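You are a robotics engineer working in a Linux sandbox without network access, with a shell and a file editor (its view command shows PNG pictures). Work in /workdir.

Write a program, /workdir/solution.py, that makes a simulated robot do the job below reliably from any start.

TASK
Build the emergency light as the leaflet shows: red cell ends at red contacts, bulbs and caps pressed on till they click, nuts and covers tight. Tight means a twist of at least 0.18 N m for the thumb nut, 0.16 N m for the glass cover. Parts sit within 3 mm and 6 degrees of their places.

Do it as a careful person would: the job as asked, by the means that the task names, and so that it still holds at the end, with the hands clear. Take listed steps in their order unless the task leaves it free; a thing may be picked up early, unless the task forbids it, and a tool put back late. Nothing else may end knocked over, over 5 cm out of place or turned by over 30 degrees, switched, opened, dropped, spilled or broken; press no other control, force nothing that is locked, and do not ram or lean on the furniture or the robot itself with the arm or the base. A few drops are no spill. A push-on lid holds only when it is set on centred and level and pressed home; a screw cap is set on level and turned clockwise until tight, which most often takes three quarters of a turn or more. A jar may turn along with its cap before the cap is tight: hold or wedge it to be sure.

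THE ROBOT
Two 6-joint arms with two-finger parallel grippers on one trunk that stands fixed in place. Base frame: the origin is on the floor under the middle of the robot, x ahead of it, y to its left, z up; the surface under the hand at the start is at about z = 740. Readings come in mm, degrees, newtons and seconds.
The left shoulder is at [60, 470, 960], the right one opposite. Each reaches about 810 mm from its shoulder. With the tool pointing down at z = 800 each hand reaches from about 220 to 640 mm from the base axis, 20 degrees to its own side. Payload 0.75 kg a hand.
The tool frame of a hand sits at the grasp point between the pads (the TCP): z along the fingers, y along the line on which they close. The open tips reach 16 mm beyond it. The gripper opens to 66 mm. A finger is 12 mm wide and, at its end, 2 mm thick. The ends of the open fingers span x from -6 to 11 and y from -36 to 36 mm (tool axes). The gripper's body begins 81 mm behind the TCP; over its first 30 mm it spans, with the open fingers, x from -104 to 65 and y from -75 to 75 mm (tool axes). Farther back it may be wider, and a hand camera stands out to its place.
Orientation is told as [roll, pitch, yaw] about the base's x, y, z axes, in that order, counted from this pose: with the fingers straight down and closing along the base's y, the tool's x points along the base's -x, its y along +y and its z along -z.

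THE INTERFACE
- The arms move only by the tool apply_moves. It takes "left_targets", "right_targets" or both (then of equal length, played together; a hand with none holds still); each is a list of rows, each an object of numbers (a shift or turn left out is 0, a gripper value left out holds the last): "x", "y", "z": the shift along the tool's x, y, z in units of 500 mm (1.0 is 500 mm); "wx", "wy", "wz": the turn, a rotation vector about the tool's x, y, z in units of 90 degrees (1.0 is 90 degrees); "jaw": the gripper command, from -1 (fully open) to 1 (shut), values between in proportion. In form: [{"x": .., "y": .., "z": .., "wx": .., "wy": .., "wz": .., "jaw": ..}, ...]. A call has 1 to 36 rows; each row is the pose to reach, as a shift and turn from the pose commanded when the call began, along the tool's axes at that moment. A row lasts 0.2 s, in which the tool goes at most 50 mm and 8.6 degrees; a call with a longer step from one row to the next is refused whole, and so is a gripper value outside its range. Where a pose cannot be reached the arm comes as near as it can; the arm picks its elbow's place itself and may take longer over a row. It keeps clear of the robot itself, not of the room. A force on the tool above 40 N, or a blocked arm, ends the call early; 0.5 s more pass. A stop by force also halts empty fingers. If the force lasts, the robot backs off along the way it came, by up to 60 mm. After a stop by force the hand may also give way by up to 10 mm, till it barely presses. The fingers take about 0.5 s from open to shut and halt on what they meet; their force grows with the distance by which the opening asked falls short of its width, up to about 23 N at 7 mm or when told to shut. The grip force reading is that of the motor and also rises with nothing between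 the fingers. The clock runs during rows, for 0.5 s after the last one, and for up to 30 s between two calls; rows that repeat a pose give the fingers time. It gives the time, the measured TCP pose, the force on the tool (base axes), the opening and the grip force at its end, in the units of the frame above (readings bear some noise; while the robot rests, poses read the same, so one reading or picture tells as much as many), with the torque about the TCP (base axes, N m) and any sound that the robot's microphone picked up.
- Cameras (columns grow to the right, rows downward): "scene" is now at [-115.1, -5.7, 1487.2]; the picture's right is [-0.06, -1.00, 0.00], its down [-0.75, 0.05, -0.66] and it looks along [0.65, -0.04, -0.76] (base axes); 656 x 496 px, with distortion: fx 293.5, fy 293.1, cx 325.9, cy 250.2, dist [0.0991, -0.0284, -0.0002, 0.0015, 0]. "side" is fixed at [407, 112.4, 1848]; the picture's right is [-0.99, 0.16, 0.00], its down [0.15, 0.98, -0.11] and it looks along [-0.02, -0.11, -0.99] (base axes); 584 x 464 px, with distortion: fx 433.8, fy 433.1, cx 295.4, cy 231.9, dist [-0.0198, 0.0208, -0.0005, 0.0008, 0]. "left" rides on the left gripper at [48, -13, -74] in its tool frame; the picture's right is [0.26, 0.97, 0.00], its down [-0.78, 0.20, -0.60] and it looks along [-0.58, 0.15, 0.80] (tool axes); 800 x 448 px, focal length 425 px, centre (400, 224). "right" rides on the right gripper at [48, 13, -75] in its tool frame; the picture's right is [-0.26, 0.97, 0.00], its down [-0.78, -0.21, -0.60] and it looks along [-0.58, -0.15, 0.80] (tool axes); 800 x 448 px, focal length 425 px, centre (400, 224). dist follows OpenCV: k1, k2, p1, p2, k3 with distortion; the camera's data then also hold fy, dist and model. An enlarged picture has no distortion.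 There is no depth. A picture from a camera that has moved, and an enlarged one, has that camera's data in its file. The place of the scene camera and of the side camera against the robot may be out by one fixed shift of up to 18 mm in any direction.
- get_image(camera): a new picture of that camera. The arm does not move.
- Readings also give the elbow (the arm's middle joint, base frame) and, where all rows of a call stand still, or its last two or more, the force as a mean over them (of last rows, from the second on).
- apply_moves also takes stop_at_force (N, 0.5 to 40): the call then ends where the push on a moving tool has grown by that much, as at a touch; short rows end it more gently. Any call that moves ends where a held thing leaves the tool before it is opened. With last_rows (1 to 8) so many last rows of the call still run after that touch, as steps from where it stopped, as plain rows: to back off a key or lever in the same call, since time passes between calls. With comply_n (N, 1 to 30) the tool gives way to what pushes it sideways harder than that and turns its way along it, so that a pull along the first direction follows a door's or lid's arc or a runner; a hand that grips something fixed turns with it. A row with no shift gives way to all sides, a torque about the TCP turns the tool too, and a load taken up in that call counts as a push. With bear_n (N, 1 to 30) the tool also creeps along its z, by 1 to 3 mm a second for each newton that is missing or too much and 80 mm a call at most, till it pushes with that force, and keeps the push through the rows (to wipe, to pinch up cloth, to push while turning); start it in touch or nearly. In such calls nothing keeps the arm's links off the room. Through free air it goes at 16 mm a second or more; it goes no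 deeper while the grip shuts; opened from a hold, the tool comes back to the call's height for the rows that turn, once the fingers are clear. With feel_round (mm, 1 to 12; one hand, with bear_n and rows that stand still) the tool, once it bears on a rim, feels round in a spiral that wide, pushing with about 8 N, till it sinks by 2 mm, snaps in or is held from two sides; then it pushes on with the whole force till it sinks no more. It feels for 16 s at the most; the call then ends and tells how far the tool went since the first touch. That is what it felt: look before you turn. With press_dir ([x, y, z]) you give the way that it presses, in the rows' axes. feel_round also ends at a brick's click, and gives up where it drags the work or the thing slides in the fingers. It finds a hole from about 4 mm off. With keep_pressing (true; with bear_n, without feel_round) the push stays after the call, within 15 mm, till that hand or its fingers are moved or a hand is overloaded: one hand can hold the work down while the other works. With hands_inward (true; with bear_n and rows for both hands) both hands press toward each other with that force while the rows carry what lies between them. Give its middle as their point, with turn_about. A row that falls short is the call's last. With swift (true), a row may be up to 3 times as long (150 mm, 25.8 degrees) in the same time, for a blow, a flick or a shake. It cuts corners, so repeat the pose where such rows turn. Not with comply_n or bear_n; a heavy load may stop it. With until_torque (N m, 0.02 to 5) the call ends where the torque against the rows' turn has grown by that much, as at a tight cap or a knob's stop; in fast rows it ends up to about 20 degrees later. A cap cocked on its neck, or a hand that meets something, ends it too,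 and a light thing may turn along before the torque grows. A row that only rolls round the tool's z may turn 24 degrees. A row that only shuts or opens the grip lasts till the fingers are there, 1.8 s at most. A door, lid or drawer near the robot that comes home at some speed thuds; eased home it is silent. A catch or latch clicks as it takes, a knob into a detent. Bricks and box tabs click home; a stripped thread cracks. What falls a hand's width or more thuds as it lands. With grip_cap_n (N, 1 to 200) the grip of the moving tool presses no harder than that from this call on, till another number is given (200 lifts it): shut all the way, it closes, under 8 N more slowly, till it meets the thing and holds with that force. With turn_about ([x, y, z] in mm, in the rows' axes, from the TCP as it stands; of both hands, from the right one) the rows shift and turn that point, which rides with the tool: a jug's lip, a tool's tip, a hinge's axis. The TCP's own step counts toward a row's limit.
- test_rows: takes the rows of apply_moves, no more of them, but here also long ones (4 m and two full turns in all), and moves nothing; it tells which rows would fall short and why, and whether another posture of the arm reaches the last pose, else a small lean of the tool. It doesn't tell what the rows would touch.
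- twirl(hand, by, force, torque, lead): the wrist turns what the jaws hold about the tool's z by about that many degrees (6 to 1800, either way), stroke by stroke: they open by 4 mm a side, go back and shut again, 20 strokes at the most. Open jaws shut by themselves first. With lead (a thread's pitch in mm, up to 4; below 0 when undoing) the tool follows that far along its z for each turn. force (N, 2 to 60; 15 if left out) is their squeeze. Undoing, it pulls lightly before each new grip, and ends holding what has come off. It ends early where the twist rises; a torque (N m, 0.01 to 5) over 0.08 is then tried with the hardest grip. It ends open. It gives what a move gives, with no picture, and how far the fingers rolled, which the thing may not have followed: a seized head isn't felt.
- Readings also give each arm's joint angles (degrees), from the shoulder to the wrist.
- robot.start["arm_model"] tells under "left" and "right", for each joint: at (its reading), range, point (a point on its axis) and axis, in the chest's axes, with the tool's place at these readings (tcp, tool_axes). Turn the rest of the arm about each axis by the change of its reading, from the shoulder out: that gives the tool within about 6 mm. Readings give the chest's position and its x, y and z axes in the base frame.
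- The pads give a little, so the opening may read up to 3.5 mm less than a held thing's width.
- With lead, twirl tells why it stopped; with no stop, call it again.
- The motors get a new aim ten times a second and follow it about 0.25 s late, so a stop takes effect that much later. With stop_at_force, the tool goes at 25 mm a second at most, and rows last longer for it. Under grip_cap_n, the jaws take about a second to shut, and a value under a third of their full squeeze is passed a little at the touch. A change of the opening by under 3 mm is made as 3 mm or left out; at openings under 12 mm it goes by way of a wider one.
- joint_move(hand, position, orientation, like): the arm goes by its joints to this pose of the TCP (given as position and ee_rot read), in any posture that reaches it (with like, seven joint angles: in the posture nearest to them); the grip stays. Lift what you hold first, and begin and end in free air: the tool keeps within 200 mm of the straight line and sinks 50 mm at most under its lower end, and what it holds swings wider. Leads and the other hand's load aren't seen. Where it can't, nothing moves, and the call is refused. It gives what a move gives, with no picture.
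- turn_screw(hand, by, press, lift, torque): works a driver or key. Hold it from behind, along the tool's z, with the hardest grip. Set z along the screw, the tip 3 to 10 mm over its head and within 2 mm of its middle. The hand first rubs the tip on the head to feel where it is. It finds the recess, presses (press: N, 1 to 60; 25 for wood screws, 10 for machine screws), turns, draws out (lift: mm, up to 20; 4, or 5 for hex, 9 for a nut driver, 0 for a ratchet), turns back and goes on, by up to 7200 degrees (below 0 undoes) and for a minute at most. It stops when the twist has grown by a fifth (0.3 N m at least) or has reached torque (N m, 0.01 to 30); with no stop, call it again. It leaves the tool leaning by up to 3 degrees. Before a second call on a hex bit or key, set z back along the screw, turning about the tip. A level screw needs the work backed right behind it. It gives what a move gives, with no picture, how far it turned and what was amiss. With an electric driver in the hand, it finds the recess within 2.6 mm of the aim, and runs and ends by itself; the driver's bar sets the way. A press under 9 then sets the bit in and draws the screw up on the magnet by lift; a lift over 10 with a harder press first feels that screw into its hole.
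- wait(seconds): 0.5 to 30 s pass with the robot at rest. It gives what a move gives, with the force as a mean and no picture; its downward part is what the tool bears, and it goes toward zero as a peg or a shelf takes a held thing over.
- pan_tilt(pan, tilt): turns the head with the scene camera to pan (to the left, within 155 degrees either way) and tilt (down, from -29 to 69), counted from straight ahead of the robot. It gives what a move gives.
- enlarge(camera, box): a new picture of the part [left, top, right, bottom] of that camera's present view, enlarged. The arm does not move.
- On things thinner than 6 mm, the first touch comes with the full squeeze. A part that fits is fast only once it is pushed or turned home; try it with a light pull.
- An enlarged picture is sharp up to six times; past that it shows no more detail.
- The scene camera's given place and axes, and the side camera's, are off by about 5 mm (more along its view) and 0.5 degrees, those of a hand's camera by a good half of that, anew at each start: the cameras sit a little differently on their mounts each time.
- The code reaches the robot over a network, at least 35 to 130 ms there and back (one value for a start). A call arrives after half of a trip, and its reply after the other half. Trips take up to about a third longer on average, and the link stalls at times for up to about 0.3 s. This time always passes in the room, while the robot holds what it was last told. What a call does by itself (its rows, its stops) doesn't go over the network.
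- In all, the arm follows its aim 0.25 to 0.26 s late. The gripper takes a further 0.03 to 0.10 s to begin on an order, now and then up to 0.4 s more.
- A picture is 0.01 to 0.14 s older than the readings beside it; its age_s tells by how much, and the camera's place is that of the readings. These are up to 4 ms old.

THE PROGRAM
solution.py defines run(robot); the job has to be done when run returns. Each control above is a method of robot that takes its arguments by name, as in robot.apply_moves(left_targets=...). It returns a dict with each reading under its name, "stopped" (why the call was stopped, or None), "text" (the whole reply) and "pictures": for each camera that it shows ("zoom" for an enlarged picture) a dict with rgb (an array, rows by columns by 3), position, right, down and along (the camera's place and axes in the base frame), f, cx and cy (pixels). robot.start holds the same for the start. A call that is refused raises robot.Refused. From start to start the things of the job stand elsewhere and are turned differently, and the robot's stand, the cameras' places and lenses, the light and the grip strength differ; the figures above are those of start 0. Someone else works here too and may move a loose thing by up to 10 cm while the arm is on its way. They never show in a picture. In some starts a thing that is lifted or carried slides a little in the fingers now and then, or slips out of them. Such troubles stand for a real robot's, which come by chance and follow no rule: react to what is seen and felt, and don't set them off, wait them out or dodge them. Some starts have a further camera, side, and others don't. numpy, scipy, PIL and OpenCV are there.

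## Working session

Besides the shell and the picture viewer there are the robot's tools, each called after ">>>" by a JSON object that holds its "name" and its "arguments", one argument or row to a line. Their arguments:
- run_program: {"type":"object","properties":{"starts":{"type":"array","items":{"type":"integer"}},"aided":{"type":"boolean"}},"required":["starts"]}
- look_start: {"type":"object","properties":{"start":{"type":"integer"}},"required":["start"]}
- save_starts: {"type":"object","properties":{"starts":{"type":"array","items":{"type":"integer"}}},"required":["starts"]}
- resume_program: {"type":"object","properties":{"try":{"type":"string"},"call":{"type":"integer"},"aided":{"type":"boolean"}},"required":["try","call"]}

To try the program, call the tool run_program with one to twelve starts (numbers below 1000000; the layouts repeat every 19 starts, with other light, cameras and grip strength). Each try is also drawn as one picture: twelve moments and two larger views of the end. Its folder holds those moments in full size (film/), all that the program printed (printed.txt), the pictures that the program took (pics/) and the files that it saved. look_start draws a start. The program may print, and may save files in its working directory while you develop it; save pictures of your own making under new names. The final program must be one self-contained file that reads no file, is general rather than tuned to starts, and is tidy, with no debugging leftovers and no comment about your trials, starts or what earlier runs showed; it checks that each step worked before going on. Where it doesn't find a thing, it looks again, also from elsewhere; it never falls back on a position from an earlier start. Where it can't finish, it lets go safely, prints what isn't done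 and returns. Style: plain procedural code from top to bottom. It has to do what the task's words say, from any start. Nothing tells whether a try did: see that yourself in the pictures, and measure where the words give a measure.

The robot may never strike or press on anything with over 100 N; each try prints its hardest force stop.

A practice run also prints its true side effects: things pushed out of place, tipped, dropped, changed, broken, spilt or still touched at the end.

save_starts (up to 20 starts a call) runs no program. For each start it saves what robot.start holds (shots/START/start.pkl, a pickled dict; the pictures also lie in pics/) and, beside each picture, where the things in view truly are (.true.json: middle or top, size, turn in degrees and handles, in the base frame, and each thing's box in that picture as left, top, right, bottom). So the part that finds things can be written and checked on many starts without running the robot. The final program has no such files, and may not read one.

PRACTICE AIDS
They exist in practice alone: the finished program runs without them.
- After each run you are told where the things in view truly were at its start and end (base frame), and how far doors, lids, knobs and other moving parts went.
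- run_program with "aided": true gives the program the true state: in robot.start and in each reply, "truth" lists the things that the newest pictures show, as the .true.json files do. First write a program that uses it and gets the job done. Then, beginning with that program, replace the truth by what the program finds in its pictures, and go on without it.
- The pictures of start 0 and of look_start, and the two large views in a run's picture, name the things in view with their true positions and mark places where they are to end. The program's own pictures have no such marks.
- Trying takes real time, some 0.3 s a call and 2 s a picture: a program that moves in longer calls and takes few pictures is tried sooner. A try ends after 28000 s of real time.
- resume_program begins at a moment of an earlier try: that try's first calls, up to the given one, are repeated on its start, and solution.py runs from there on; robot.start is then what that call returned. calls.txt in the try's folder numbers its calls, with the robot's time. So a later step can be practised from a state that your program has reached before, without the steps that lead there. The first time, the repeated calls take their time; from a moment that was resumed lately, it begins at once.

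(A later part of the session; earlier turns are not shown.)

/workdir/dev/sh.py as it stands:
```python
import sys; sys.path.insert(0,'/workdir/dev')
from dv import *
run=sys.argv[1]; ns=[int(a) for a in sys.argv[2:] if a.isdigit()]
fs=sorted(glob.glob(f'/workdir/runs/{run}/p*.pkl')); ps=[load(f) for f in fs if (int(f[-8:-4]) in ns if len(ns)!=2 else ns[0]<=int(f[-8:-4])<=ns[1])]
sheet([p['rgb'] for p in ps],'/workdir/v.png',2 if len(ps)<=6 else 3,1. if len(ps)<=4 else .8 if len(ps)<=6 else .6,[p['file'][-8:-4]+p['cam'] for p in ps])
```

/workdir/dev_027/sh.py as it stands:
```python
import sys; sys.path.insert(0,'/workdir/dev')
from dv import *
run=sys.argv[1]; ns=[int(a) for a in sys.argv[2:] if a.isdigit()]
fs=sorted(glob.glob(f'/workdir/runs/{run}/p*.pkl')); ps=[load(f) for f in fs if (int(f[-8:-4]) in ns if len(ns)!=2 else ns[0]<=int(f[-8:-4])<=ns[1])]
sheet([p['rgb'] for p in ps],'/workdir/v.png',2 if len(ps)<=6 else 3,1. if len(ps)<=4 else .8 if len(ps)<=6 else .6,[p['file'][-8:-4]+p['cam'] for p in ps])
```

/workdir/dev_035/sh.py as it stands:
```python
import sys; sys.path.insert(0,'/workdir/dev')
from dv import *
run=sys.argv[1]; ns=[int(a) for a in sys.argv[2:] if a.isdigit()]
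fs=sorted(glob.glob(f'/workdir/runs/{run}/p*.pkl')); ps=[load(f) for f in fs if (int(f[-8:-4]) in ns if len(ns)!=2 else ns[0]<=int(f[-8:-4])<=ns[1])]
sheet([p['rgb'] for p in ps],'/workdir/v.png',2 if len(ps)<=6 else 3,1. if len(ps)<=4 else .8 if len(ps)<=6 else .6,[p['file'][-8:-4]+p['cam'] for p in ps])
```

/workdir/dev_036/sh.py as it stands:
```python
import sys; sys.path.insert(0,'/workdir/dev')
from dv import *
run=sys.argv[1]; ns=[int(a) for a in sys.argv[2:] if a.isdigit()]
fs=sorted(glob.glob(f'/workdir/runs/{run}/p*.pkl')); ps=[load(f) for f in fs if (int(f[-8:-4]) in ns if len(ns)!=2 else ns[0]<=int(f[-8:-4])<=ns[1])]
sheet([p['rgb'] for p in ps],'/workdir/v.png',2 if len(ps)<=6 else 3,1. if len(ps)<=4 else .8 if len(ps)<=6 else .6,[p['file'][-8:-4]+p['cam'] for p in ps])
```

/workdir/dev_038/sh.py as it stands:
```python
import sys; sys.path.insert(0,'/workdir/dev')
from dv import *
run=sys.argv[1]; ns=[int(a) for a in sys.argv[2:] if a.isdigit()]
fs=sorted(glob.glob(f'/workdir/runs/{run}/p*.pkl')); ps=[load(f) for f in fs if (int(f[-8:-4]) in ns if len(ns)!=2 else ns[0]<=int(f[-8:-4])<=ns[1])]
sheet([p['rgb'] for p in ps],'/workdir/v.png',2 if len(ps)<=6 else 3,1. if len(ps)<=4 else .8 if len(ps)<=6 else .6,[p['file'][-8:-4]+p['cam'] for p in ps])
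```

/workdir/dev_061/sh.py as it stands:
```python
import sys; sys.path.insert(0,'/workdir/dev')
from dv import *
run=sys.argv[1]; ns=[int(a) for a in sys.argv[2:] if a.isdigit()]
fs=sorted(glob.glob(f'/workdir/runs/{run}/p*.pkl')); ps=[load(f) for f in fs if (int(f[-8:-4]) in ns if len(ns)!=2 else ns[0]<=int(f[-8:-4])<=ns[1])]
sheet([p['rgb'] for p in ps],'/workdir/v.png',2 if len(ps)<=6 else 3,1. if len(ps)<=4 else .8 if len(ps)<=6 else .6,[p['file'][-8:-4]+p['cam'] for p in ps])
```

>>> {"name": "run_program", "arguments": {
  "starts": [105,106,107,108,109,110,111,112,113,114,115,116]
}}

```text
start 105: the program ran to its end; ended at 1588 s after 918 calls; force stops 0; side effects: none; picture: runs/066_start105/film.png
truly, at the start (base frame, mm): emergency light housing middle [522.0, 56.0, 770.0], turned 92.0 degrees; battery cell middle [473.0, 385.0, 754.0], turned 5.0 degrees; battery cell middle [572.0, 405.0, 749.0], turned 161.0 degrees; battery cell middle [574.0, 306.0, 749.0], turned -64.0 degrees; battery cell middle [484.0, 260.0, 754.0], turned 5.0 degrees; charger module middle [515.0, 526.0, 754.0], turned 157.0 degrees; mains terminal middle [430.0, 471.0, 749.0], turned 161.0 degrees; surge module middle [375.0, 200.0, 752.0], turned -157.0 degrees; front plate middle [296.0, 14.0, 765.0], turned -84.0 degrees; spot reflector middle [276.0, -324.0, 757.0], turned 118.0 degrees; spot reflector middle [512.0, -306.0, 757.0], turned -91.0 degrees; thumb nut middle [321.0, 254.0, 752.0], turned -105.0 degrees; spot bulb middle [507.0, -133.0, 753.0], turned -122.0 degrees; glass cover middle [575.0, -138.0, 760.0], turned -174.0 degrees; thumb nut middle [380.0, 369.0, 752.0], turned 160.0 degrees; spot bulb middle [420.0, -258.0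, 753.0], turned 2.0 degrees
truly, at the end (base frame, mm): emergency light housing middle [408.0, 143.0, 770.0], turned 83.0 degrees; battery cell middle [406.0, 123.0, 761.0], turned 173.0 degrees; battery cell middle [397.0, 57.0, 761.0], turned 173.0 degrees; battery cell middle [401.0, 90.0, 761.0], turned -7.0 degrees; battery cell middle [410.0, 155.0, 761.0], turned -7.0 degrees; charger module middle [414.0, 188.0, 766.0], turned 83.0 degrees; mains terminal middle [444.0, 221.0, 761.0], turned 83.0 degrees; surge module middle [391.0, 228.0, 764.0], turned -97.0 degrees; front plate middle [407.0, 142.0, 797.0], turned 82.0 degrees; spot reflector middle [415.0, 203.0, 805.0], turned 47.0 degrees; spot reflector middle [399.0, 80.0, 805.0], turned -81.0 degrees; thumb nut middle [424.0, 272.0, 800.0], turned 85.0 degrees; spot bulb middle [399.0, 81.0, 801.0], turned -100.0 degrees; glass cover middle [416.0, 204.0, 808.0], turned -109.0 degrees; thumb nut middle [391.0, 14.0, 800.0], turned 89.0 degrees; spot bulb middle [416.0, 204.0, 801.0], turned -66.0 degrees
Trying again: something has slipped out of the left hand.
Trying again: something has slipped out of the left hand.
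Trying again: something has slipped out of the right hand.
The emergency light is built.

start 106: the program ran to its end; ended at 1553 s after 842 calls; force stops 5, the hardest at 40 N; side effects: none; picture: runs/066_start106/film.png
truly, at the start (base frame, mm): emergency light housing middle [464.0, -49.0, 770.0], turned -90.0 degrees; battery cell middle [508.0, 414.0, 749.0], turned -96.0 degrees; battery cell middle [663.0, 239.0, 749.0], turned -125.0 degrees; battery cell middle [503.0, 197.0, 754.0], turned -10.0 degrees; battery cell middle [496.0, 156.0, 754.0], turned -10.0 degrees; charger module middle [610.0, 128.0, 754.0], turned -9.0 degrees; mains terminal middle [375.0, 163.0, 749.0], turned -147.0 degrees; surge module middle [405.0, 338.0, 752.0], turned -163.0 degrees; front plate middle [288.0, -35.0, 765.0], turned -83.0 degrees; spot reflector middle [616.0, -9.0, 757.0], turned -104.0 degrees; spot reflector middle [607.0, -380.0, 757.0], turned -85.0 degrees; thumb nut middle [320.0, 159.0, 752.0], turned 45.0 degrees; spot bulb middle [427.0, -228.0, 753.0], turned -154.0 degrees; glass cover middle [528.0, -319.0, 760.0], turned -11.0 degrees; thumb nut middle [266.0, 264.0, 752.0], turned -52.0 degrees; spot bulb middle [430.0, -318.0, 753.0], turned 68.0 degrees
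truly, at the end (base frame, mm): emergency light housing middle [450.0, -142.0, 770.0], turned -90.0 degrees; battery cell middle [451.0, -122.0, 761.0], turned 0.0 degrees; battery cell middle [451.0, -155.0, 761.0], turned -180.0 degrees; battery cell middle [451.0, -57.0, 761.0], turned 0.0 degrees; battery cell middle [450.0, -89.0, 761.0], turned -180.0 degrees; charger module middle [451.0, -188.0, 766.0], turned 90.0 degrees; mains terminal middle [424.0, -225.0, 761.0], turned 90.0 degrees; surge module middle [478.0, -225.0, 764.0], turned 90.0 degrees; front plate middle [451.0, -142.0, 797.0], turned -90.0 degrees; spot reflector middle [451.0, -79.0, 805.0], turned -148.0 degrees; spot reflector middle [451.0, -203.0, 805.0], turned -57.0 degrees; thumb nut middle [450.0, -272.0, 800.0], turned -148.0 degrees; spot bulb middle [451.0, -80.0, 801.0], turned -154.0 degrees; glass cover middle [451.0, -204.0, 808.0], turned 164.0 degrees; thumb nut middle [450.0, -12.0, 800.0], turned -130.0 degrees; spot bulb middle [451.0, -204.0, 801.0], turned 99.0 degrees
Trying again: the thumb nut has turned in the fingers.
Trying again: something has slipped out of the right hand.
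The emergency light is built.

start 107: the program ran to its end; ended at 1332 s after 823 calls; force stops 0; side effects: none; picture: runs/066_start107/film.png
truly, at the start (base frame, mm): emergency light housing middle [473.0, 102.0, 770.0], turned -90.0 degrees; battery cell middle [437.0, 425.0, 749.0], turned 93.0 degrees; battery cell middle [509.0, 412.0, 754.0], turned -7.0 degrees; battery cell middle [611.0, 320.0, 749.0], turned 152.0 degrees; battery cell middle [590.0, 242.0, 749.0], turned -68.0 degrees; charger module middle [358.0, 481.0, 754.0], turned 139.0 degrees; mains terminal middle [396.0, 329.0, 749.0], turned 155.0 degrees; surge module middle [575.0, 146.0, 752.0], turned 178.0 degrees; front plate middle [300.0, 73.0, 765.0], turned -91.0 degrees; spot reflector middle [579.0, 3.0, 757.0], turned 163.0 degrees; spot reflector middle [447.0, -265.0, 757.0], turned -26.0 degrees; thumb nut middle [360.0, 244.0, 752.0], turned -91.0 degrees; spot bulb middle [403.0, -90.0, 753.0], turned -14.0 degrees; glass cover middle [524.0, -109.0, 760.0], turned -135.0 degrees; thumb nut middle [282.0, 302.0, 752.0], turned 50.0 degrees; spot bulb middle [387.0, -174.0, 753.0], turned 47.0 degrees
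truly, at the end (base frame, mm): emergency light housing middle [439.0, 162.0, 770.0], turned -102.0 degrees; battery cell middle [450.0, 213.0, 761.0], turned 168.0 degrees; battery cell middle [442.0, 181.0, 761.0], turned -13.0 degrees; battery cell middle [437.0, 148.0, 761.0], turned 167.0 degrees; battery cell middle [458.0, 245.0, 761.0], turned -12.0 degrees; charger module middle [429.0, 117.0, 766.0], turned 78.0 degrees; mains terminal middle [396.0, 86.0, 761.0], turned 78.0 degrees; surge module middle [449.0, 74.0, 764.0], turned -102.0 degrees; front plate middle [440.0, 161.0, 797.0], turned -102.0 degrees; spot reflector middle [453.0, 223.0, 805.0], turned 76.0 degrees; spot reflector middle [427.0, 100.0, 805.0], turned 168.0 degrees; thumb nut middle [466.0, 289.0, 800.0], turned -158.0 degrees; spot bulb middle [427.0, 101.0, 801.0], turned 9.0 degrees; glass cover middle [453.0, 222.0, 808.0], turned 87.0 degrees; thumb nut middle [411.0, 35.0, 800.0], turned 15.0 degrees; spot bulb middle [453.0, 222.0, 801.0], turned 95.0 degrees
Trying again: the thumb nut has turned in the fingers.
Trying again: the thumb nut has turned in the fingers.
Trying again: the reflector is not where it was.
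The emergency light is built.

start 108: the program ran to its end; ended at 1278 s after 773 calls; force stops 0; side effects: none; picture: runs/066_start108/film.png
truly, at the start (base frame, mm): emergency light housing middle [464.0, 30.0, 770.0], turned -92.0 degrees; battery cell middle [500.0, 388.0, 754.0], turned 0.0 degrees; battery cell middle [500.0, 346.0, 754.0], turned 0.0 degrees; battery cell middle [500.0, 304.0, 754.0], turned 0.0 degrees; battery cell middle [576.0, 250.0, 749.0], turned -118.0 degrees; charger module middle [420.0, 258.0, 754.0], turned 172.0 degrees; mains terminal middle [421.0, 341.0, 749.0], turned 147.0 degrees; surge module middle [267.0, 256.0, 752.0], turned 175.0 degrees; front plate middle [284.0, 26.0, 765.0], turned -93.0 degrees; spot reflector middle [544.0, -183.0, 757.0], turned 14.0 degrees; spot reflector middle [403.0, -343.0, 757.0], turned 162.0 degrees; thumb nut middle [324.0, 223.0, 752.0], turned -111.0 degrees; spot bulb middle [387.0, -174.0, 753.0], turned -152.0 degrees; glass cover middle [636.0, -160.0, 760.0], turned -178.0 degrees; thumb nut middle [266.0, 366.0, 752.0], turned -54.0 degrees; spot bulb middle [353.0, -231.0, 753.0], turned 97.0 degrees
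truly, at the end (base frame, mm): emergency light housing middle [412.0, -20.0, 770.0], turned -89.0 degrees; battery cell middle [413.0, 1.0, 761.0], turned 1.0 degrees; battery cell middle [411.0, 66.0, 761.0], turned 1.0 degrees; battery cell middle [413.0, -32.0, 761.0], turned -179.0 degrees; battery cell middle [412.0, 33.0, 761.0], turned -179.0 degrees; charger module middle [414.0, -65.0, 766.0], turned -89.0 degrees; mains terminal middle [388.0, -103.0, 761.0], turned -89.0 degrees; surge module middle [442.0, -102.0, 764.0], turned 91.0 degrees; front plate middle [412.0, -19.0, 797.0], turned -88.0 degrees; spot reflector middle [411.0, 42.0, 805.0], turned 48.0 degrees; spot reflector middle [414.0, -82.0, 805.0], turned -150.0 degrees; thumb nut middle [410.0, 110.0, 800.0], turned -114.0 degrees; spot bulb middle [410.0, 42.0, 801.0], turned -173.0 degrees; glass cover middle [410.0, 42.0, 808.0], turned 6.0 degrees; thumb nut middle [415.0, -150.0, 800.0], turned 133.0 degrees; spot bulb middle [413.0, -81.0, 801.0], turned 131.0 degrees
Trying again: the thumb nut has turned in the fingers.
The emergency light is built.

start 109: the program ran to its end; ended at 1196 s after 647 calls; force stops 13, the hardest at 55 N; side effects: none; picture: runs/066_start109/film.png
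truly, at the start (base frame, mm): emergency light housing middle [537.0, 112.0, 770.0], turned -93.0 degrees; battery cell middle [669.0, 478.0, 749.0], turned -65.0 degrees; battery cell middle [534.0, 384.0, 754.0], turned 6.0 degrees; battery cell middle [538.0, 342.0, 754.0], turned 6.0 degrees; battery cell middle [416.0, 329.0, 749.0], turned -24.0 degrees; charger module middle [505.0, 526.0, 754.0], turned 145.0 degrees; mains terminal middle [616.0, 332.0, 749.0], turned 49.0 degrees; surge module middle [350.0, 403.0, 752.0], turned -132.0 degrees; front plate middle [340.0, 124.0, 765.0], turned -91.0 degrees; spot reflector middle [361.0, -288.0, 757.0], turned 166.0 degrees; spot reflector middle [449.0, -271.0, 757.0], turned -7.0 degrees; thumb nut middle [426.0, 409.0, 752.0], turned -107.0 degrees; spot bulb middle [507.0, -125.0, 753.0], turned -54.0 degrees; glass cover middle [609.0, -112.0, 760.0], turned -49.0 degrees; thumb nut middle [332.0, 345.0, 752.0], turned -114.0 degrees; spot bulb middle [556.0, -186.0, 753.0], turned -84.0 degrees
truly, at the end (base frame, mm): emergency light housing middle [517.0, 392.0, 777.0], turned -84.0 degrees; battery cell middle [511.0, 445.0, 768.0], turned -174.0 degrees; battery cell middle [508.0, 478.0, 768.0], turned 7.0 degrees; battery cell middle [518.0, 380.0, 768.0], turned -174.0 degrees; battery cell middle [515.0, 412.0, 768.0], turned 6.0 degrees; charger module middle [522.0, 347.0, 773.0], turned 97.0 degrees; mains terminal middle [501.0, 307.0, 765.0], turned 97.0 degrees; surge module middle [554.0, 314.0, 774.0], turned -84.0 degrees; front plate middle [512.0, 392.0, 803.0], turned -84.0 degrees; spot reflector middle [361.0, -288.0, 757.0], turned 166.0 degrees; spot reflector middle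 [449.0, -271.0, 757.0], turned -7.0 degrees; thumb nut middle [498.0, 521.0, 808.0], turned 125.0 degrees; spot bulb middle [507.0, -125.0, 753.0], turned -54.0 degrees; glass cover middle [609.0, -112.0, 760.0], turned -49.0 degrees; thumb nut middle [332.0, 345.0, 752.0], turned -114.0 degrees; spot bulb middle [556.0, -186.0, 753.0], turned -84.0 degrees
Trying again: the left hand has no proper hold of the thumb nut.
Trying again: the left hand was stopped.
Trying again: something has slipped out of the left hand.
Trying again: the thumb nut is not where it was.
Trying again: something has slipped out of the left hand.
Trying again: the left hand was stopped.
Trying again: the left hand was stopped.
Trying again: the left hand was stopped.
Trying again: something has slipped out of the left hand.
Trying again: the left hand was stopped.
Stopped: the left hand was stopped. Not done: thumb nut, green cap, red cap, bulb, reflector, glass cover.
Withdrawing: something has slipped out of the left hand.

start 110: the program ran to its end; ended at 1379 s after 816 calls; force stops 0; side effects: none; picture: runs/066_start110/film.png
truly, at the start (base frame, mm): emergency light housing middle [510.0, 126.0, 770.0], turned -93.0 degrees; battery cell middle [423.0, 472.0, 749.0], turned 174.0 degrees; battery cell middle [623.0, 454.0, 754.0], turned -2.0 degrees; battery cell middle [622.0, 412.0, 754.0], turned -2.0 degrees; battery cell middle [558.0, 339.0, 749.0], turned -91.0 degrees; charger module middle [591.0, 588.0, 754.0], turned -18.0 degrees; mains terminal middle [393.0, 381.0, 749.0], turned 112.0 degrees; surge module middle [380.0, 566.0, 752.0], turned 165.0 degrees; front plate middle [352.0, 154.0, 765.0], turned -93.0 degrees; spot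 reflector middle [500.0, -168.0, 757.0], turned 120.0 degrees; spot reflector middle [389.0, -195.0, 757.0], turned 69.0 degrees; thumb nut middle [314.0, 375.0, 752.0], turned -105.0 degrees; spot bulb middle [328.0, -40.0, 753.0], turned -69.0 degrees; glass cover middle [452.0, -85.0, 760.0], turned -102.0 degrees; thumb nut middle [348.0, 445.0, 752.0], turned 120.0 degrees; spot bulb middle [375.0, -114.0, 753.0], turned -53.0 degrees
truly, at the end (base frame, mm): emergency light housing middle [505.0, 224.0, 770.0], turned -112.0 degrees; battery cell middle [524.0, 272.0, 761.0], turned 158.0 degrees; battery cell middle [538.0, 302.0, 761.0], turned -22.0 degrees; battery cell middle [500.0, 212.0, 761.0], turned 158.0 degrees; battery cell middle [513.0, 242.0, 761.0], turned -23.0 degrees; charger module middle [487.0, 181.0, 766.0], turned -112.0 degrees; mains terminal middle [449.0, 157.0, 761.0], turned 68.0 degrees; surge module middle [499.0, 136.0, 764.0], turned 67.0 degrees; front plate middle [504.0, 223.0, 797.0], turned -112.0 degrees; spot reflector middle [480.0, 166.0, 805.0], turned 176.0 degrees; spot reflector middle [528.0, 280.0, 805.0], turned 122.0 degrees; thumb nut middle [456.0, 103.0, 800.0], turned 160.0 degrees; spot bulb middle [528.0, 280.0, 801.0], turned -17.0 degrees; glass cover middle [528.0, 280.0, 808.0], turned 143.0 degrees; thumb nut middle [554.0, 344.0, 800.0], turned 94.0 degrees; spot bulb middle [481.0, 166.0, 801.0], turned -13.0 degrees
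The emergency light is built.

start 111: the program ran to its end; ended at 1422 s after 809 calls; force stops 0; side effects: none; picture: runs/066_start111/film.png
truly, at the start (base frame, mm): emergency light housing middle [475.0, 100.0, 770.0], turned -90.0 degrees; battery cell middle [408.0, 541.0, 749.0], turned 180.0 degrees; battery cell middle [511.0, 397.0, 754.0], turned -27.0 degrees; battery cell middle [492.0, 359.0, 754.0], turned -27.0 degrees; battery cell middle [363.0, 339.0, 749.0], turned 164.0 degrees; charger module middle [377.0, 270.0, 754.0], turned 98.0 degrees; mains terminal middle [358.0, 486.0, 749.0], turned 59.0 degrees; surge module middle [584.0, 161.0, 752.0], turned -137.0 degrees; front plate middle [304.0, 91.0, 765.0], turned -89.0 degrees; spot reflector middle [263.0, -171.0, 757.0], turned -19.0 degrees; spot reflector middle [582.0, -118.0, 757.0], turned 104.0 degrees; thumb nut middle [247.0, 296.0, 752.0], turned -92.0 degrees; spot bulb middle [405.0, -119.0, 753.0], turned 11.0 degrees; glass cover middle [476.0, -176.0, 760.0], turned 22.0 degrees; thumb nut middle [264.0, 366.0, 752.0], turned -65.0 degrees; spot bulb middle [340.0, -99.0, 753.0], turned -158.0 degrees
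truly, at the end (base frame, mm): emergency light housing middle [403.0, 161.0, 770.0], turned -92.0 degrees; battery cell middle [403.0, 148.0, 761.0], turned 178.0 degrees; battery cell middle [404.0, 181.0, 761.0], turned -2.0 degrees; battery cell middle [406.0, 247.0, 761.0], turned -2.0 degrees; battery cell middle [405.0, 214.0, 761.0], turned 178.0 degrees; charger module middle [401.0, 115.0, 766.0], turned 88.0 degrees; mains terminal middle [374.0, 79.0, 761.0], turned -92.0 degrees; surge module middle [427.0, 77.0, 764.0], turned -92.0 degrees; front plate middle [403.0, 163.0, 797.0], turned -92.0 degrees; spot reflector middle [405.0, 224.0, 805.0], turned -142.0 degrees; spot reflector middle [400.0, 101.0, 805.0], turned 130.0 degrees; thumb nut middle [408.0, 291.0, 800.0], turned 35.0 degrees; spot bulb middle [405.0, 225.0, 801.0], turned 54.0 degrees; glass cover middle [405.0, 225.0, 808.0], turned 72.0 degrees; thumb nut middle [398.0, 32.0, 800.0], turned -132.0 degrees; spot bulb middle [400.0, 101.0, 801.0], turned -145.0 degrees
Trying again: the surge module is not where it was.
Trying again: the fingers do not get round the glass cover.
The emergency light is built.

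start 112: the program ran to its end; ended at 1551 s after 974 calls; force stops 0; side effects: none; picture: runs/066_start112/film.png
truly, at the start (base frame, mm): emergency light housing middle [456.0, 77.0, 770.0], turned -92.0 degrees; battery cell middle [368.0, 457.0, 749.0], turned 26.0 degrees; battery cell middle [475.0, 382.0, 754.0], turned 3.0 degrees; battery cell middle [477.0, 340.0, 754.0], turned 3.0 degrees; battery cell middle [625.0, 192.0, 749.0], turned 94.0 degrees; charger module middle [413.0, 360.0, 754.0], turned 8.0 degrees; mains terminal middle [615.0, 463.0, 749.0], turned -147.0 degrees; surge module middle [361.0, 578.0, 752.0], turned 0.0 degrees; front plate middle [298.0, 156.0, 765.0], turned -90.0 degrees; spot reflector middle [473.0, -167.0, 757.0], turned -88.0 degrees; spot reflector middle [398.0, -181.0, 757.0], turned 1.0 degrees; thumb nut middle [315.0, 342.0, 752.0], turned 154.0 degrees; spot bulb middle [354.0, -47.0, 753.0], turned -75.0 degrees; glass cover middle [575.0, -15.0, 760.0], turned -59.0 degrees; thumb nut middle [256.0, 435.0, 752.0], turned 161.0 degrees; spot bulb middle [593.0, -126.0, 753.0], turned 9.0 degrees
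truly, at the end (base frame, mm): emergency light housing middle [424.0, 98.0, 770.0], turned -100.0 degrees; battery cell middle [440.0, 182.0, 761.0], turned -10.0 degrees; battery cell middle [427.0, 118.0, 761.0], turned -10.0 degrees; battery cell middle [422.0, 85.0, 761.0], turned 170.0 degrees; battery cell middle [434.0, 149.0, 761.0], turned 170.0 degrees; charger module middle [416.0, 52.0, 766.0], turned 80.0 degrees; mains terminal middle [384.0, 21.0, 761.0], turned -100.0 degrees; surge module middle [437.0, 12.0, 764.0], turned 80.0 degrees; front plate middle [425.0, 97.0, 797.0], turned -100.0 degrees; spot reflector middle [415.0, 36.0, 805.0], turned -100.0 degrees; spot reflector middle [436.0, 158.0, 805.0], turned 40.0 degrees; thumb nut middle [447.0, 226.0, 800.0], turned 127.0 degrees; spot bulb middle [415.0, 36.0, 801.0], turned -40.0 degrees; glass cover middle [415.0, 36.0, 808.0], turned 166.0 degrees; thumb nut middle [402.0, -30.0, 800.0], turned 91.0 degrees; spot bulb middle [435.0, 159.0, 801.0], turned 59.0 degrees
Trying again: the glass cover has missed its thread.
The emergency light is built.

start 113: the program ran to its end; ended at 1511 s after 867 calls; force stops 0; side effects: none; picture: runs/066_start113/film.png
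truly, at the start (base frame, mm): emergency light housing middle [416.0, 54.0, 770.0], turned -90.0 degrees; battery cell middle [545.0, 459.0, 749.0], turned 68.0 degrees; battery cell middle [362.0, 373.0, 754.0], turned 7.0 degrees; battery cell middle [367.0, 331.0, 754.0], turned 7.0 degrees; battery cell middle [500.0, 269.0, 749.0], turned -3.0 degrees; charger module middle [418.0, 572.0, 754.0], turned -123.0 degrees; mains terminal middle [255.0, 505.0, 749.0], turned -12.0 degrees; surge module middle [572.0, 292.0, 752.0], turned -92.0 degrees; front plate middle [244.0, 114.0, 765.0], turned -87.0 degrees; spot reflector middle [531.0, 128.0, 757.0], turned -38.0 degrees; spot reflector middle [444.0, -235.0, 757.0], turned 27.0 degrees; thumb nut middle [296.0, 298.0, 752.0], turned -19.0 degrees; spot bulb middle [340.0, -135.0, 753.0], turned -73.0 degrees; glass cover middle [477.0, -155.0, 760.0], turned 109.0 degrees; thumb nut middle [220.0, 381.0, 752.0], turned -62.0 degrees; spot bulb middle [396.0, -159.0, 753.0], turned 90.0 degrees
truly, at the end (base frame, mm): emergency light housing middle [397.0, 77.0, 770.0], turned -95.0 degrees; battery cell middle [402.0, 130.0, 761.0], turned 174.0 degrees; battery cell middle [405.0, 162.0, 761.0], turned -5.0 degrees; battery cell middle [395.0, 64.0, 761.0], turned 174.0 degrees; battery cell middle [399.0, 97.0, 761.0], turned -6.0 degrees; charger module middle [392.0, 31.0, 766.0], turned -96.0 degrees; mains terminal middle [362.0, -3.0, 761.0], turned 85.0 degrees; surge module middle [416.0, -9.0, 764.0], turned -96.0 degrees; front plate middle [398.0, 77.0, 797.0], turned -95.0 degrees; spot reflector middle [393.0, 16.0, 805.0], turned -58.0 degrees; spot reflector middle [404.0, 140.0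, 805.0], turned -115.0 degrees; thumb nut middle [409.0, 206.0, 800.0], turned -96.0 degrees; spot bulb middle [392.0, 16.0, 801.0], turned -64.0 degrees; glass cover middle [392.0, 16.0, 808.0], turned -30.0 degrees; thumb nut middle [384.0, -53.0, 800.0], turned 118.0 degrees; spot bulb middle [404.0, 139.0, 801.0], turned 84.0 degrees
Trying again: the thumb nut has turned in the fingers.
The emergency light is built.

start 114: the program ran to its end; ended at 1448 s after 889 calls; force stops 0; side effects: none; picture: runs/066_start114/film.png
truly, at the start (base frame, mm): emergency light housing middle [493.0, -6.0, 770.0], turned -102.0 degrees; battery cell middle [331.0, 426.0, 749.0], turned 174.0 degrees; battery cell middle [500.0, 296.0, 754.0], turned 0.0 degrees; battery cell middle [500.0, 254.0, 754.0], turned 0.0 degrees; battery cell middle [341.0, 189.0, 749.0], turned -2.0 degrees; charger module middle [246.0, 323.0, 754.0], turned -158.0 degrees; mains terminal middle [286.0, 251.0, 749.0], turned -81.0 degrees; surge module middle [566.0, 391.0, 752.0], turned 28.0 degrees; front plate middle [280.0, -9.0, 765.0], turned -88.0 degrees; spot reflector middle [345.0, -327.0, 757.0], turned -176.0 degrees; spot reflector middle [535.0, -324.0, 757.0], turned 98.0 degrees; thumb nut middle [269.0, 176.0, 752.0], turned 88.0 degrees; spot bulb middle [363.0, -193.0, 753.0], turned -20.0 degrees; glass cover middle [487.0, -219.0, 760.0], turned -73.0 degrees; thumb nut middle [325.0, 338.0, 752.0], turned 99.0 degrees; spot bulb middle [269.0, -227.0, 753.0], turned -85.0 degrees
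truly, at the end (base frame, mm): emergency light housing middle [435.0, 148.0, 770.0], turned -117.0 degrees; battery cell middle [445.0, 165.0, 761.0], turned -27.0 degrees; battery cell middle [429.0, 136.0, 761.0], turned 153.0 degrees; battery cell middle [475.0, 224.0, 761.0], turned -27.0 degrees; charger module middle [414.0, 107.0, 766.0], turned -117.0 degrees; mains terminal middle [374.0, 86.0, 761.0], turned -117.0 degrees; surge module middle [422.0, 61.0, 764.0], turned 63.0 degrees; front plate middle [436.0, 147.0, 797.0], turned -117.0 degrees; spot reflector middle [465.0, 202.0, 805.0], turned -72.0 degrees; spot reflector middle [407.0, 92.0, 805.0], turned 117.0 degrees; thumb nut middle [376.0, 32.0, 800.0], turned 63.0 degrees; spot bulb middle [464.0, 202.0, 801.0], turned 43.0 degrees; glass cover middle [464.0, 202.0, 808.0], turned -165.0 degrees; thumb nut middle [494.0, 263.0, 800.0], turned 91.0 degrees; spot bulb middle [408.0, 92.0, 801.0], turned 99.0 degrees; glass cover middle [408.0, 92.0, 808.0], turned 3.0 degrees
Trying again: the thumb nut has turned in the fingers.
Trying again: the glass cover is not where it was.
The emergency light is built.

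start 115: the program ran to its end; ended at 1389 s after 739 calls; force stops 0; side effects: none; picture: runs/066_start115/film.png
truly, at the start (base frame, mm): emergency light housing middle [478.0, 46.0, 770.0], turned -89.0 degrees; battery cell middle [683.0, 334.0, 749.0], turned -18.0 degrees; battery cell middle [564.0, 333.0, 749.0], turned -71.0 degrees; battery cell middle [483.0, 309.0, 754.0], turned 3.0 degrees; battery cell middle [607.0, 246.0, 749.0], turned -139.0 degrees; charger module middle [409.0, 254.0, 754.0], turned -24.0 degrees; mains terminal middle [330.0, 414.0, 749.0], turned -162.0 degrees; surge module middle [344.0, 474.0, 752.0], turned -78.0 degrees; front plate middle [285.0, 72.0, 765.0], turned -97.0 degrees; spot reflector middle [277.0, -319.0, 757.0], turned 168.0 degrees; spot reflector middle [494.0, -348.0, 757.0], turned -72.0 degrees; thumb nut middle [320.0, 268.0, 752.0], turned -153.0 degrees; spot bulb middle [386.0, -156.0, 753.0], turned -83.0 degrees; glass cover middle [496.0, -169.0, 760.0], turned -69.0 degrees; thumb nut middle [238.0, 348.0, 752.0], turned -166.0 degrees; spot bulb middle [422.0, -253.0, 753.0], turned -129.0 degrees
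truly, at the end (base frame, mm): emergency light housing middle [418.0, 24.0, 770.0], turned -92.0 degrees; battery cell middle [417.0, 11.0, 761.0], turned 178.0 degrees; battery cell middle [419.0, 44.0, 761.0], turned -2.0 degrees; battery cell middle [422.0, 110.0, 761.0], turned -2.0 degrees; battery cell middle [420.0, 77.0, 761.0], turned 178.0 degrees; charger module middle [417.0, -22.0, 766.0], turned -92.0 degrees; mains terminal middle [389.0, -58.0, 761.0], turned 88.0 degrees; surge module middle [443.0, -59.0, 764.0], turned -92.0 degrees; front plate middle [419.0, 23.0, 797.0], turned -92.0 degrees; spot reflector middle [421.0, 85.0, 805.0], turned -15.0 degrees; spot reflector middle [417.0, -40.0, 805.0], turned -44.0 degrees; thumb nut middle [422.0, 154.0, 800.0], turned 35.0 degrees; spot bulb middle [417.0, -39.0, 801.0], turned -85.0 degrees; glass cover middle [417.0, -39.0, 808.0], turned 119.0 degrees; thumb nut middle [413.0, -106.0, 800.0], turned 69.0 degrees; spot bulb middle [421.0, 85.0, 801.0], turned 63.0 degrees
The emergency light is built.

start 116: the program ran to its end; ended at 1515 s after 860 calls; force stops 0; side effects: none; picture: runs/066_start116/film.png
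truly, at the start (base frame, mm): emergency light housing middle [456.0, 18.0, 770.0], turned -95.0 degrees; battery cell middle [540.0, 309.0, 749.0], turned -148.0 degrees; battery cell middle [449.0, 356.0, 754.0], turned -1.0 degrees; battery cell middle [448.0, 314.0, 754.0], turned -1.0 degrees; battery cell middle [558.0, 212.0, 749.0], turned 94.0 degrees; charger module middle [365.0, 413.0, 754.0], turned 173.0 degrees; mains terminal middle [350.0, 253.0, 749.0], turned 118.0 degrees; surge module middle [321.0, 354.0, 752.0], turned -98.0 degrees; front plate middle [245.0, 28.0, 765.0], turned -98.0 degrees; spot reflector middle [575.0, -169.0, 757.0], turned -129.0 degrees; spot reflector middle [281.0, -370.0, 757.0], turned 80.0 degrees; thumb nut middle [279.0, 228.0, 752.0], turned 68.0 degrees; spot bulb middle [388.0, -167.0, 753.0], turned -30.0 degrees; glass cover middle [402.0, -250.0, 760.0], turned 73.0 degrees; thumb nut middle [241.0, 357.0, 752.0], turned 114.0 degrees; spot bulb middle [286.0, -186.0, 753.0], turned -89.0 degrees
truly, at the end (base frame, mm): emergency light housing middle [397.0, 81.0, 770.0], turned -97.0 degrees; battery cell middle [402.0, 133.0, 761.0], turned 173.0 degrees; battery cell middle [400.0, 101.0, 761.0], turned -7.0 degrees; battery cell middle [407.0, 166.0, 761.0], turned -6.0 degrees; battery cell middle [396.0, 67.0, 761.0], turned 173.0 degrees; charger module middle [392.0, 35.0, 766.0], turned -96.0 degrees; mains terminal middle [362.0, 1.0, 761.0], turned 83.0 degrees; surge module middle [415.0, -5.0, 764.0], turned 83.0 degrees; front plate middle [398.0, 81.0, 797.0], turned -97.0 degrees; spot reflector middle [391.0, 19.0, 805.0], turned -106.0 degrees; spot reflector middle [405.0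, 143.0, 805.0], turned 29.0 degrees; thumb nut middle [412.0, 210.0, 800.0], turned 123.0 degrees; spot bulb middle [406.0, 142.0, 801.0], turned -69.0 degrees; glass cover middle [406.0, 142.0, 808.0], turned -57.0 degrees; thumb nut middle [382.0, -49.0, 800.0], turned -12.0 degrees; spot bulb middle [391.0, 19.0, 801.0], turned -71.0 degrees
Trying again: something has slipped out of the left hand.
Trying again: the thumb nut has turned in the fingers.
Trying again: something has slipped out of the left hand.
Trying again: the reflector is not where it was.
Trying again: something has slipped out of the left hand.
The emergency light is built.
```

```bash
cd /workdir && awk '/CHECKPOINT thumb/{f=1} f' runs/066_start109/notes.txt | grep -v ' sight \|route\|misfits' | cut -c1-170 | head -70
```

```text
296 t438 CHECKPOINT thumb
304 t445 survey work 0.89
304 t445 survey ((glaver [607.0 -112.0] 0.97) (glaver [648.0 -268.0] 0.96) (bululb [555.0 -186.0] 0.92) (bululb [506.0 -126.0] 0.91) (thunut [327.0 343.0] 0.93) (thunut [
304 t445 ===== thumb nut left  1.10 0.00 [420.9 407.6] [508.5 347.9] [14.2 33.9 89.6 2.2 57.0 -1.6]
306 t450 hover thumb nut 0.85 [4.0 0.6 0.1 -0.0 0.0 -0.0]
310 t455 closed 25.00 25.60 [0.6 0.5 0.6 -0.2 -0.2 0.2] 28.90
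312 t457 in hand 0.90 [-0.2 0.2 0.3 0.1 0.6 -0.0] 25.00 4 0.00 0
314 t458 work 0.76 [0.7 -0.7 -0.3 0.3 -0.2 0.1]
317 t461 work 0.63 [0.2 0.2 -0.2 0.1 0.0 -0.1]
318 t462 in 0 [-0.3 0.5 16.9 -0.1 -0.0 0.0] [-0.6 0.7 5.4 -0.0 0.1 0.0] [0.7 0.6 9.5]
320 t467 stroke -159.70 5.56 [-1.0 0.6 5.3 1.3 -0.1] 0.03 False
323 t472 work 0.77 [-1.0 -0.5 -0.1 -0.1 -0.2 -0.5]
326 t480 stroke -159.25 4.67 [4.9 2.2 5.1 1.1 0.6] -0.02 False
329 t484 work 0.74 [0.4 0.6 -0.2 0.1 0.1 -0.6]
331 t492 stroke -159.48 3.78 [0.7 2.1 3.1 0.3 0.9] 0.01 False
334 t497 work 0.78 [0.1 0.1 0.0 -0.0 -0.0 0.2]
336 t505 stroke -159.39 2.90 [1.6 2.7 1.9 0.5 0.8] 0.08 False
339 t511 work 0.76 [-0.7 0.9 -0.1 0.1 0.1 0.3]
342 t519 stroke -159.56 2.01 [-0.8 1.8 1.4 0.2 0.7] -0.02 False
345 t524 work 0.79 [0.1 0.3 0.4 -0.1 -0.2 0.3]
347 t532 stroke -159.39 1.12 [-0.5 1.3 1.2 0.6 0.8] -0.04 False
350 t536 work 0.78 [0.1 0.1 0.1 0.0 -0.0 0.0]
352 t552 stroke -49.61 0.54 [-1.3 2.5 1.7 0.4 1.5] 0.01 False
355 t556 work 0.76 [0.1 0.0 -0.2 0.0 0.0 -0.3]
358 t572 stroke -49.32 0 [-2.1 3.2 0.4 0.3 2.5] 0.12 False
361 t575 work 0.76 [-0.1 -0.1 -0.2 -0.1 0.2 0.2]
363 t580 stroke 116.70 0 [0.7 -17.1 2.1 -0.7 1.0] -0.07 True
363 t580 TROUBLE the left hand has no proper hold of the thumb nut 
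373 t589 survey work 0.88
373 t589 survey ((glaver [607.0 -112.0] 0.97) (glaver [648.0 -268.0] 0.96) (bululb [555.0 -186.0] 0.94) (bululb [506.0 -126.0] 0.92) (thunut [327.0 343.0] 0.91) (redcap [
381 t611 rounds (4.87 0.19) (5.44 0.19)
381 t611 examined thumb nut [540.2 374.4 770.0] 0.19 [517.3 311.5 817.7] 83.25
385 t652 search [460.0 190.0 740.0] 18
393 t671 rounds (16.70 0.60) (17.79 0.62)
393 t671 examined thumb nut [484.9 332.1 770.0] 0.62 [505.8 350.2 786.9] 0.00
393 t671 ===== thumb nut left relay 5.23 0.00 [505.8 350.2] [470.0 430.0] [4.7 32.4 104.5 1.8 43.6 3.8]
395 t706 hover thumb nut 0.86 [0.4 1.2 0.4 -0.0 0.0 -0.0]
398 t709 closed 25.00 25.60 [-0.0 -1.3 0.3 0.0 -0.3 -0.2] 29.10
400 t711 in hand 0.70 [0.3 -0.1 0.5 -0.1 0.0 -0.0] 25.20 36 0.00 0
401 t713 STOP [13.4 31.4 91.0 2.0 62.2 6.0] [9.7 26.0 94.7 1.9 60.9 5.3] [-13.2 4.4 -4.6]
406 t721 TROUBLE the left hand was stopped 
408 t724 TROUBLE something has slipped out of the left hand 
418 t732 survey work 0.10
418 t732 refound 0.64 [8.8 19.3 -0.1 0.3 0.0 -1.0]
418 t732 survey ((glaver [607.0 -112.0] 0.97) (glaver [648.0 -268.0] 0.96) (bululb [506.0 -126.0] 0.94) (bululb [555.0 -186.0] 0.94) (thunut [327.0 343.0] 0.93) (thunut [
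418 t732 ===== thumb nut left  1.07 0.00 [565.3 399.0] [448.4 117.4] [41.2 44.2 69.9 1.8 66.3 -5.7]
420 t741 hover thumb nut 0.11 [-11.5 -12.3 -0.0 -0.0 -0.0 0.0]
420 t741 TROUBLE the thumb nut is not where it was 
428 t746 survey work 0.64
428 t746 survey ((glaver [607.0 -112.0] 0.97) (glaver [648.0 -268.0] 0.96) (bululb [506.0 -126.0] 0.94) (bululb [555.0 -186.0] 0.94) (thunut [327.0 343.0] 0.93) (redcap [
441 t778 rounds (21.66 0.59) (26.10 0.65)
441 t778 examined thumb nut [565.3 398.9 762.0] 0.65 [514.9 366.8 796.2] 0.00
441 t778 ===== thumb nut left relay 6.31 0.00 [514.9 366.8] [450.0 430.0] [4.9 29.9 109.6 1.8 41.0 4.0]
443 t813 hover thumb nut 0.83 [0.5 -0.2 0.1 0.0 0.0 -0.0]
446 t817 closed 25.00 25.60 [0.7 -0.1 0.4 -0.2 -0.1 0.3] 29.40
448 t818 in hand 0.65 [-2.7 -0.1 3.0 -0.3 -0.6 -0.0] 25.30 72 0.00 0
449 t822 STOP [11.4 31.1 89.8 1.9 63.6 -17.9] [8.9 24.5 95.9 2.0 61.4 -8.9] [-15.9 5.1 -6.5]
455 t832 TROUBLE something has slipped out of the left hand 
465 t839 survey work 0.04
465 t839 refound 0.73 [-18.4 19.5 0.5 0.2 -0.2 8.7]
465 t839 survey ((glaver [607.0 -112.0] 0.97) (glaver [648.0 -268.0] 0.96) (bululb [506.0 -126.0] 0.92) (bululb [555.0 -186.0] 0.92) (thunut [327.0 343.0] 0.93) (redcap [
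474 t863 rounds (11.63 0.39) (12.63 0.43)
474 t863 examined thumb nut [524.2 421.8 762.0] 0.43 [480.7 390.2 795.9] 0.00
474 t863 ===== thumb nut left relay 4.74 0.00 [480.7 390.2] [460.0 470.0] [-0.7 30.8 107.6 1.8 42.0 -31.6]
476 t899 hover thumb nut 0.87 [-0.6 -0.7 -0.1 0.0 -0.0 0.0]
479 t903 closed 24.50 25.60 [1.3 -0.7 -0.9 -0.1 -0.2 -0.1] 29.10
481 t904 in hand 0.75 [-0.2 -0.1 3.7 -0.2 0.3 0.0] 25.00 36 0.00 0
484 t909 in hand 0.81 [2.4 -0.0 1.2 0.2 1.2 -0.0] 25.20 12 0.55 10
485 t911 STOP [0.5 24.6 107.3 3.1 45.8 -33.7] [-0.9 29.0 108.4 2.8 41.8 -32.6] [-4.6 1.1 2.8]
488 t914 TROUBLE the left hand was stopped 
```

```bash
cd /workdir && export OMP_NUM_THREADS=1; python - <<'E'
import json
for d in map(json.loads, open('/workdir/runs/066_start109/log.jsonl')):
    if 350<=d['n']<=366 and 'r' in d and d['name']!='get_image':
        r=d['r']; h='left'
        print(d['n'],{k:((v['n'],{a:round(b,3) for a,b in v['last'].items() if abs(b)>1e-3}) if isinstance(v,dict) else v) for k,v in d['kw'].items()}, r.get(h+'_position'), r.get(h+'_ee_rot'), r.get(h+'_wrist_force'),r.get(h+'_torque'), r.get(h+'_finger_gap'), (r.get('stopped') or '')[:70], r.get('heard'))
E
python dev/sh.py 066_start109 350 355 361; grep STOP runs/066_start106/notes.txt | cut -c1-200
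```

```text
351 {'left_targets': (3, {'jaw': 1.0})} [509.2, 351.3, 813.5] [1.5, -0.4, 146.7] [-2.6, 1.1, -0.8] [-0.18, -0.34, 0.02] 24.7  None
352 {'left_targets': (36, {'wz': 2.333, 'z': 0.001}), 'until_torque': 0.1} [507.9, 353.5, 813.1] [-1.8, -0.2, -62.8] [-5.5, 1.5, 0.2] [0.2, 0.09, 0.01] 24.3  None
353 {'left_targets': (3, {'jaw': -0.139})} [508.5, 352.8, 813.4] [-1.7, -0.4, -63.1] [-0.9, 0.7, -2.1] [0.18, 0.2, -0.04] 37.2  None
354 {'left_targets': (10, {'wz': -2.333})} [509.3, 352.0, 813.9] [1.6, -0.4, 146.7] [1.0, -0.6, -2.8] [-0.06, 0.03, 0.04] 37.2  None
356 {'left_targets': (2, {'x': 0.001, 'y': 0.003, 'z': 0.015, 'wx': -0.004, 'wy': -0.011})} [510.7, 349.5, 813.4] [1.6, -0.5, 147.0] [-12.3, 3.3, 0.8] [-0.16, -0.31, 0.09] 37.2  None
357 {'left_targets': (3, {'jaw': 1.0})} [511.1, 350.2, 813.2] [1.5, -0.5, 147.0] [-9.4, 2.8, 3.3] [0.09, -0.28, -0.02] 24.3  None
358 {'left_targets': (36, {'wz': 2.333, 'z': 0.001}), 'until_torque': 0.1} [508.2, 353.8, 811.7] [-2.5, 0.5, -62.6] [-6.4, 2.9, 6.3] [0.02, 0.38, 0.12] 24.5  None
359 {'left_targets': (3, {'jaw': -0.139})} [510.1, 349.5, 811.7] [-1.8, -0.2, -62.9] [-6.3, 2.3, 2.1] [0.17, 0.29, -0.09] 37.4  None
360 {'left_targets': (10, {'wz': -2.327})} [511.1, 349.0, 811.6] [1.7, -0.7, 145.9] [-12.0, 3.0, 2.6] [0.01, -0.3, -0.02] 37.4  None
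362 {'left_targets': (3, {'jaw': 1.0})} [511.9, 349.9, 811.6] [1.6, -0.6, 146.1] [-0.5, 1.4, 4.0] [0.13, 0.22, -0.06] 24.3  None
363 {'left_targets': (36, {'wz': 2.333, 'z': 0.001}), 'until_torque': 0.1} [510.7, 333.5, 812.9] [1.3, 1.6, 102.0] [3.4, -4.4, 1.9] [0.03, 0.01, -0.07] 0.0 stopped in row 9 (left hand): the torque grew by the amount asked; the None
364 {'left_targets': (5, {'x': 0.005, 'y': -0.008, 'z': -0.021, 'wx': 0.014, 'wy': 0.007})} [510.6, 333.5, 813.2] [1.3, 1.5, 102.2] [5.3, -3.8, -8.0] [-0.16, -0.3, 0.0] 0.0  None
365 {'left_targets': (3, {'jaw': 0.012})} [510.6, 333.5, 813.4] [1.3, 1.5, 102.2] [-1.0, 0.9, -0.3] [-0.01, -0.21, -0.03] 33.0  None
366 {'left_targets': (4, {'x': 0.006, 'y': -0.003, 'z': -0.101, 'wx': 0.009, 'wy': 0.006})} [513.7, 340.7, 862.0] [0.7, 1.7, 103.1] [1.3, -0.6, -8.7] [-0.2, -0.3, 0.04] 33.0  None
```

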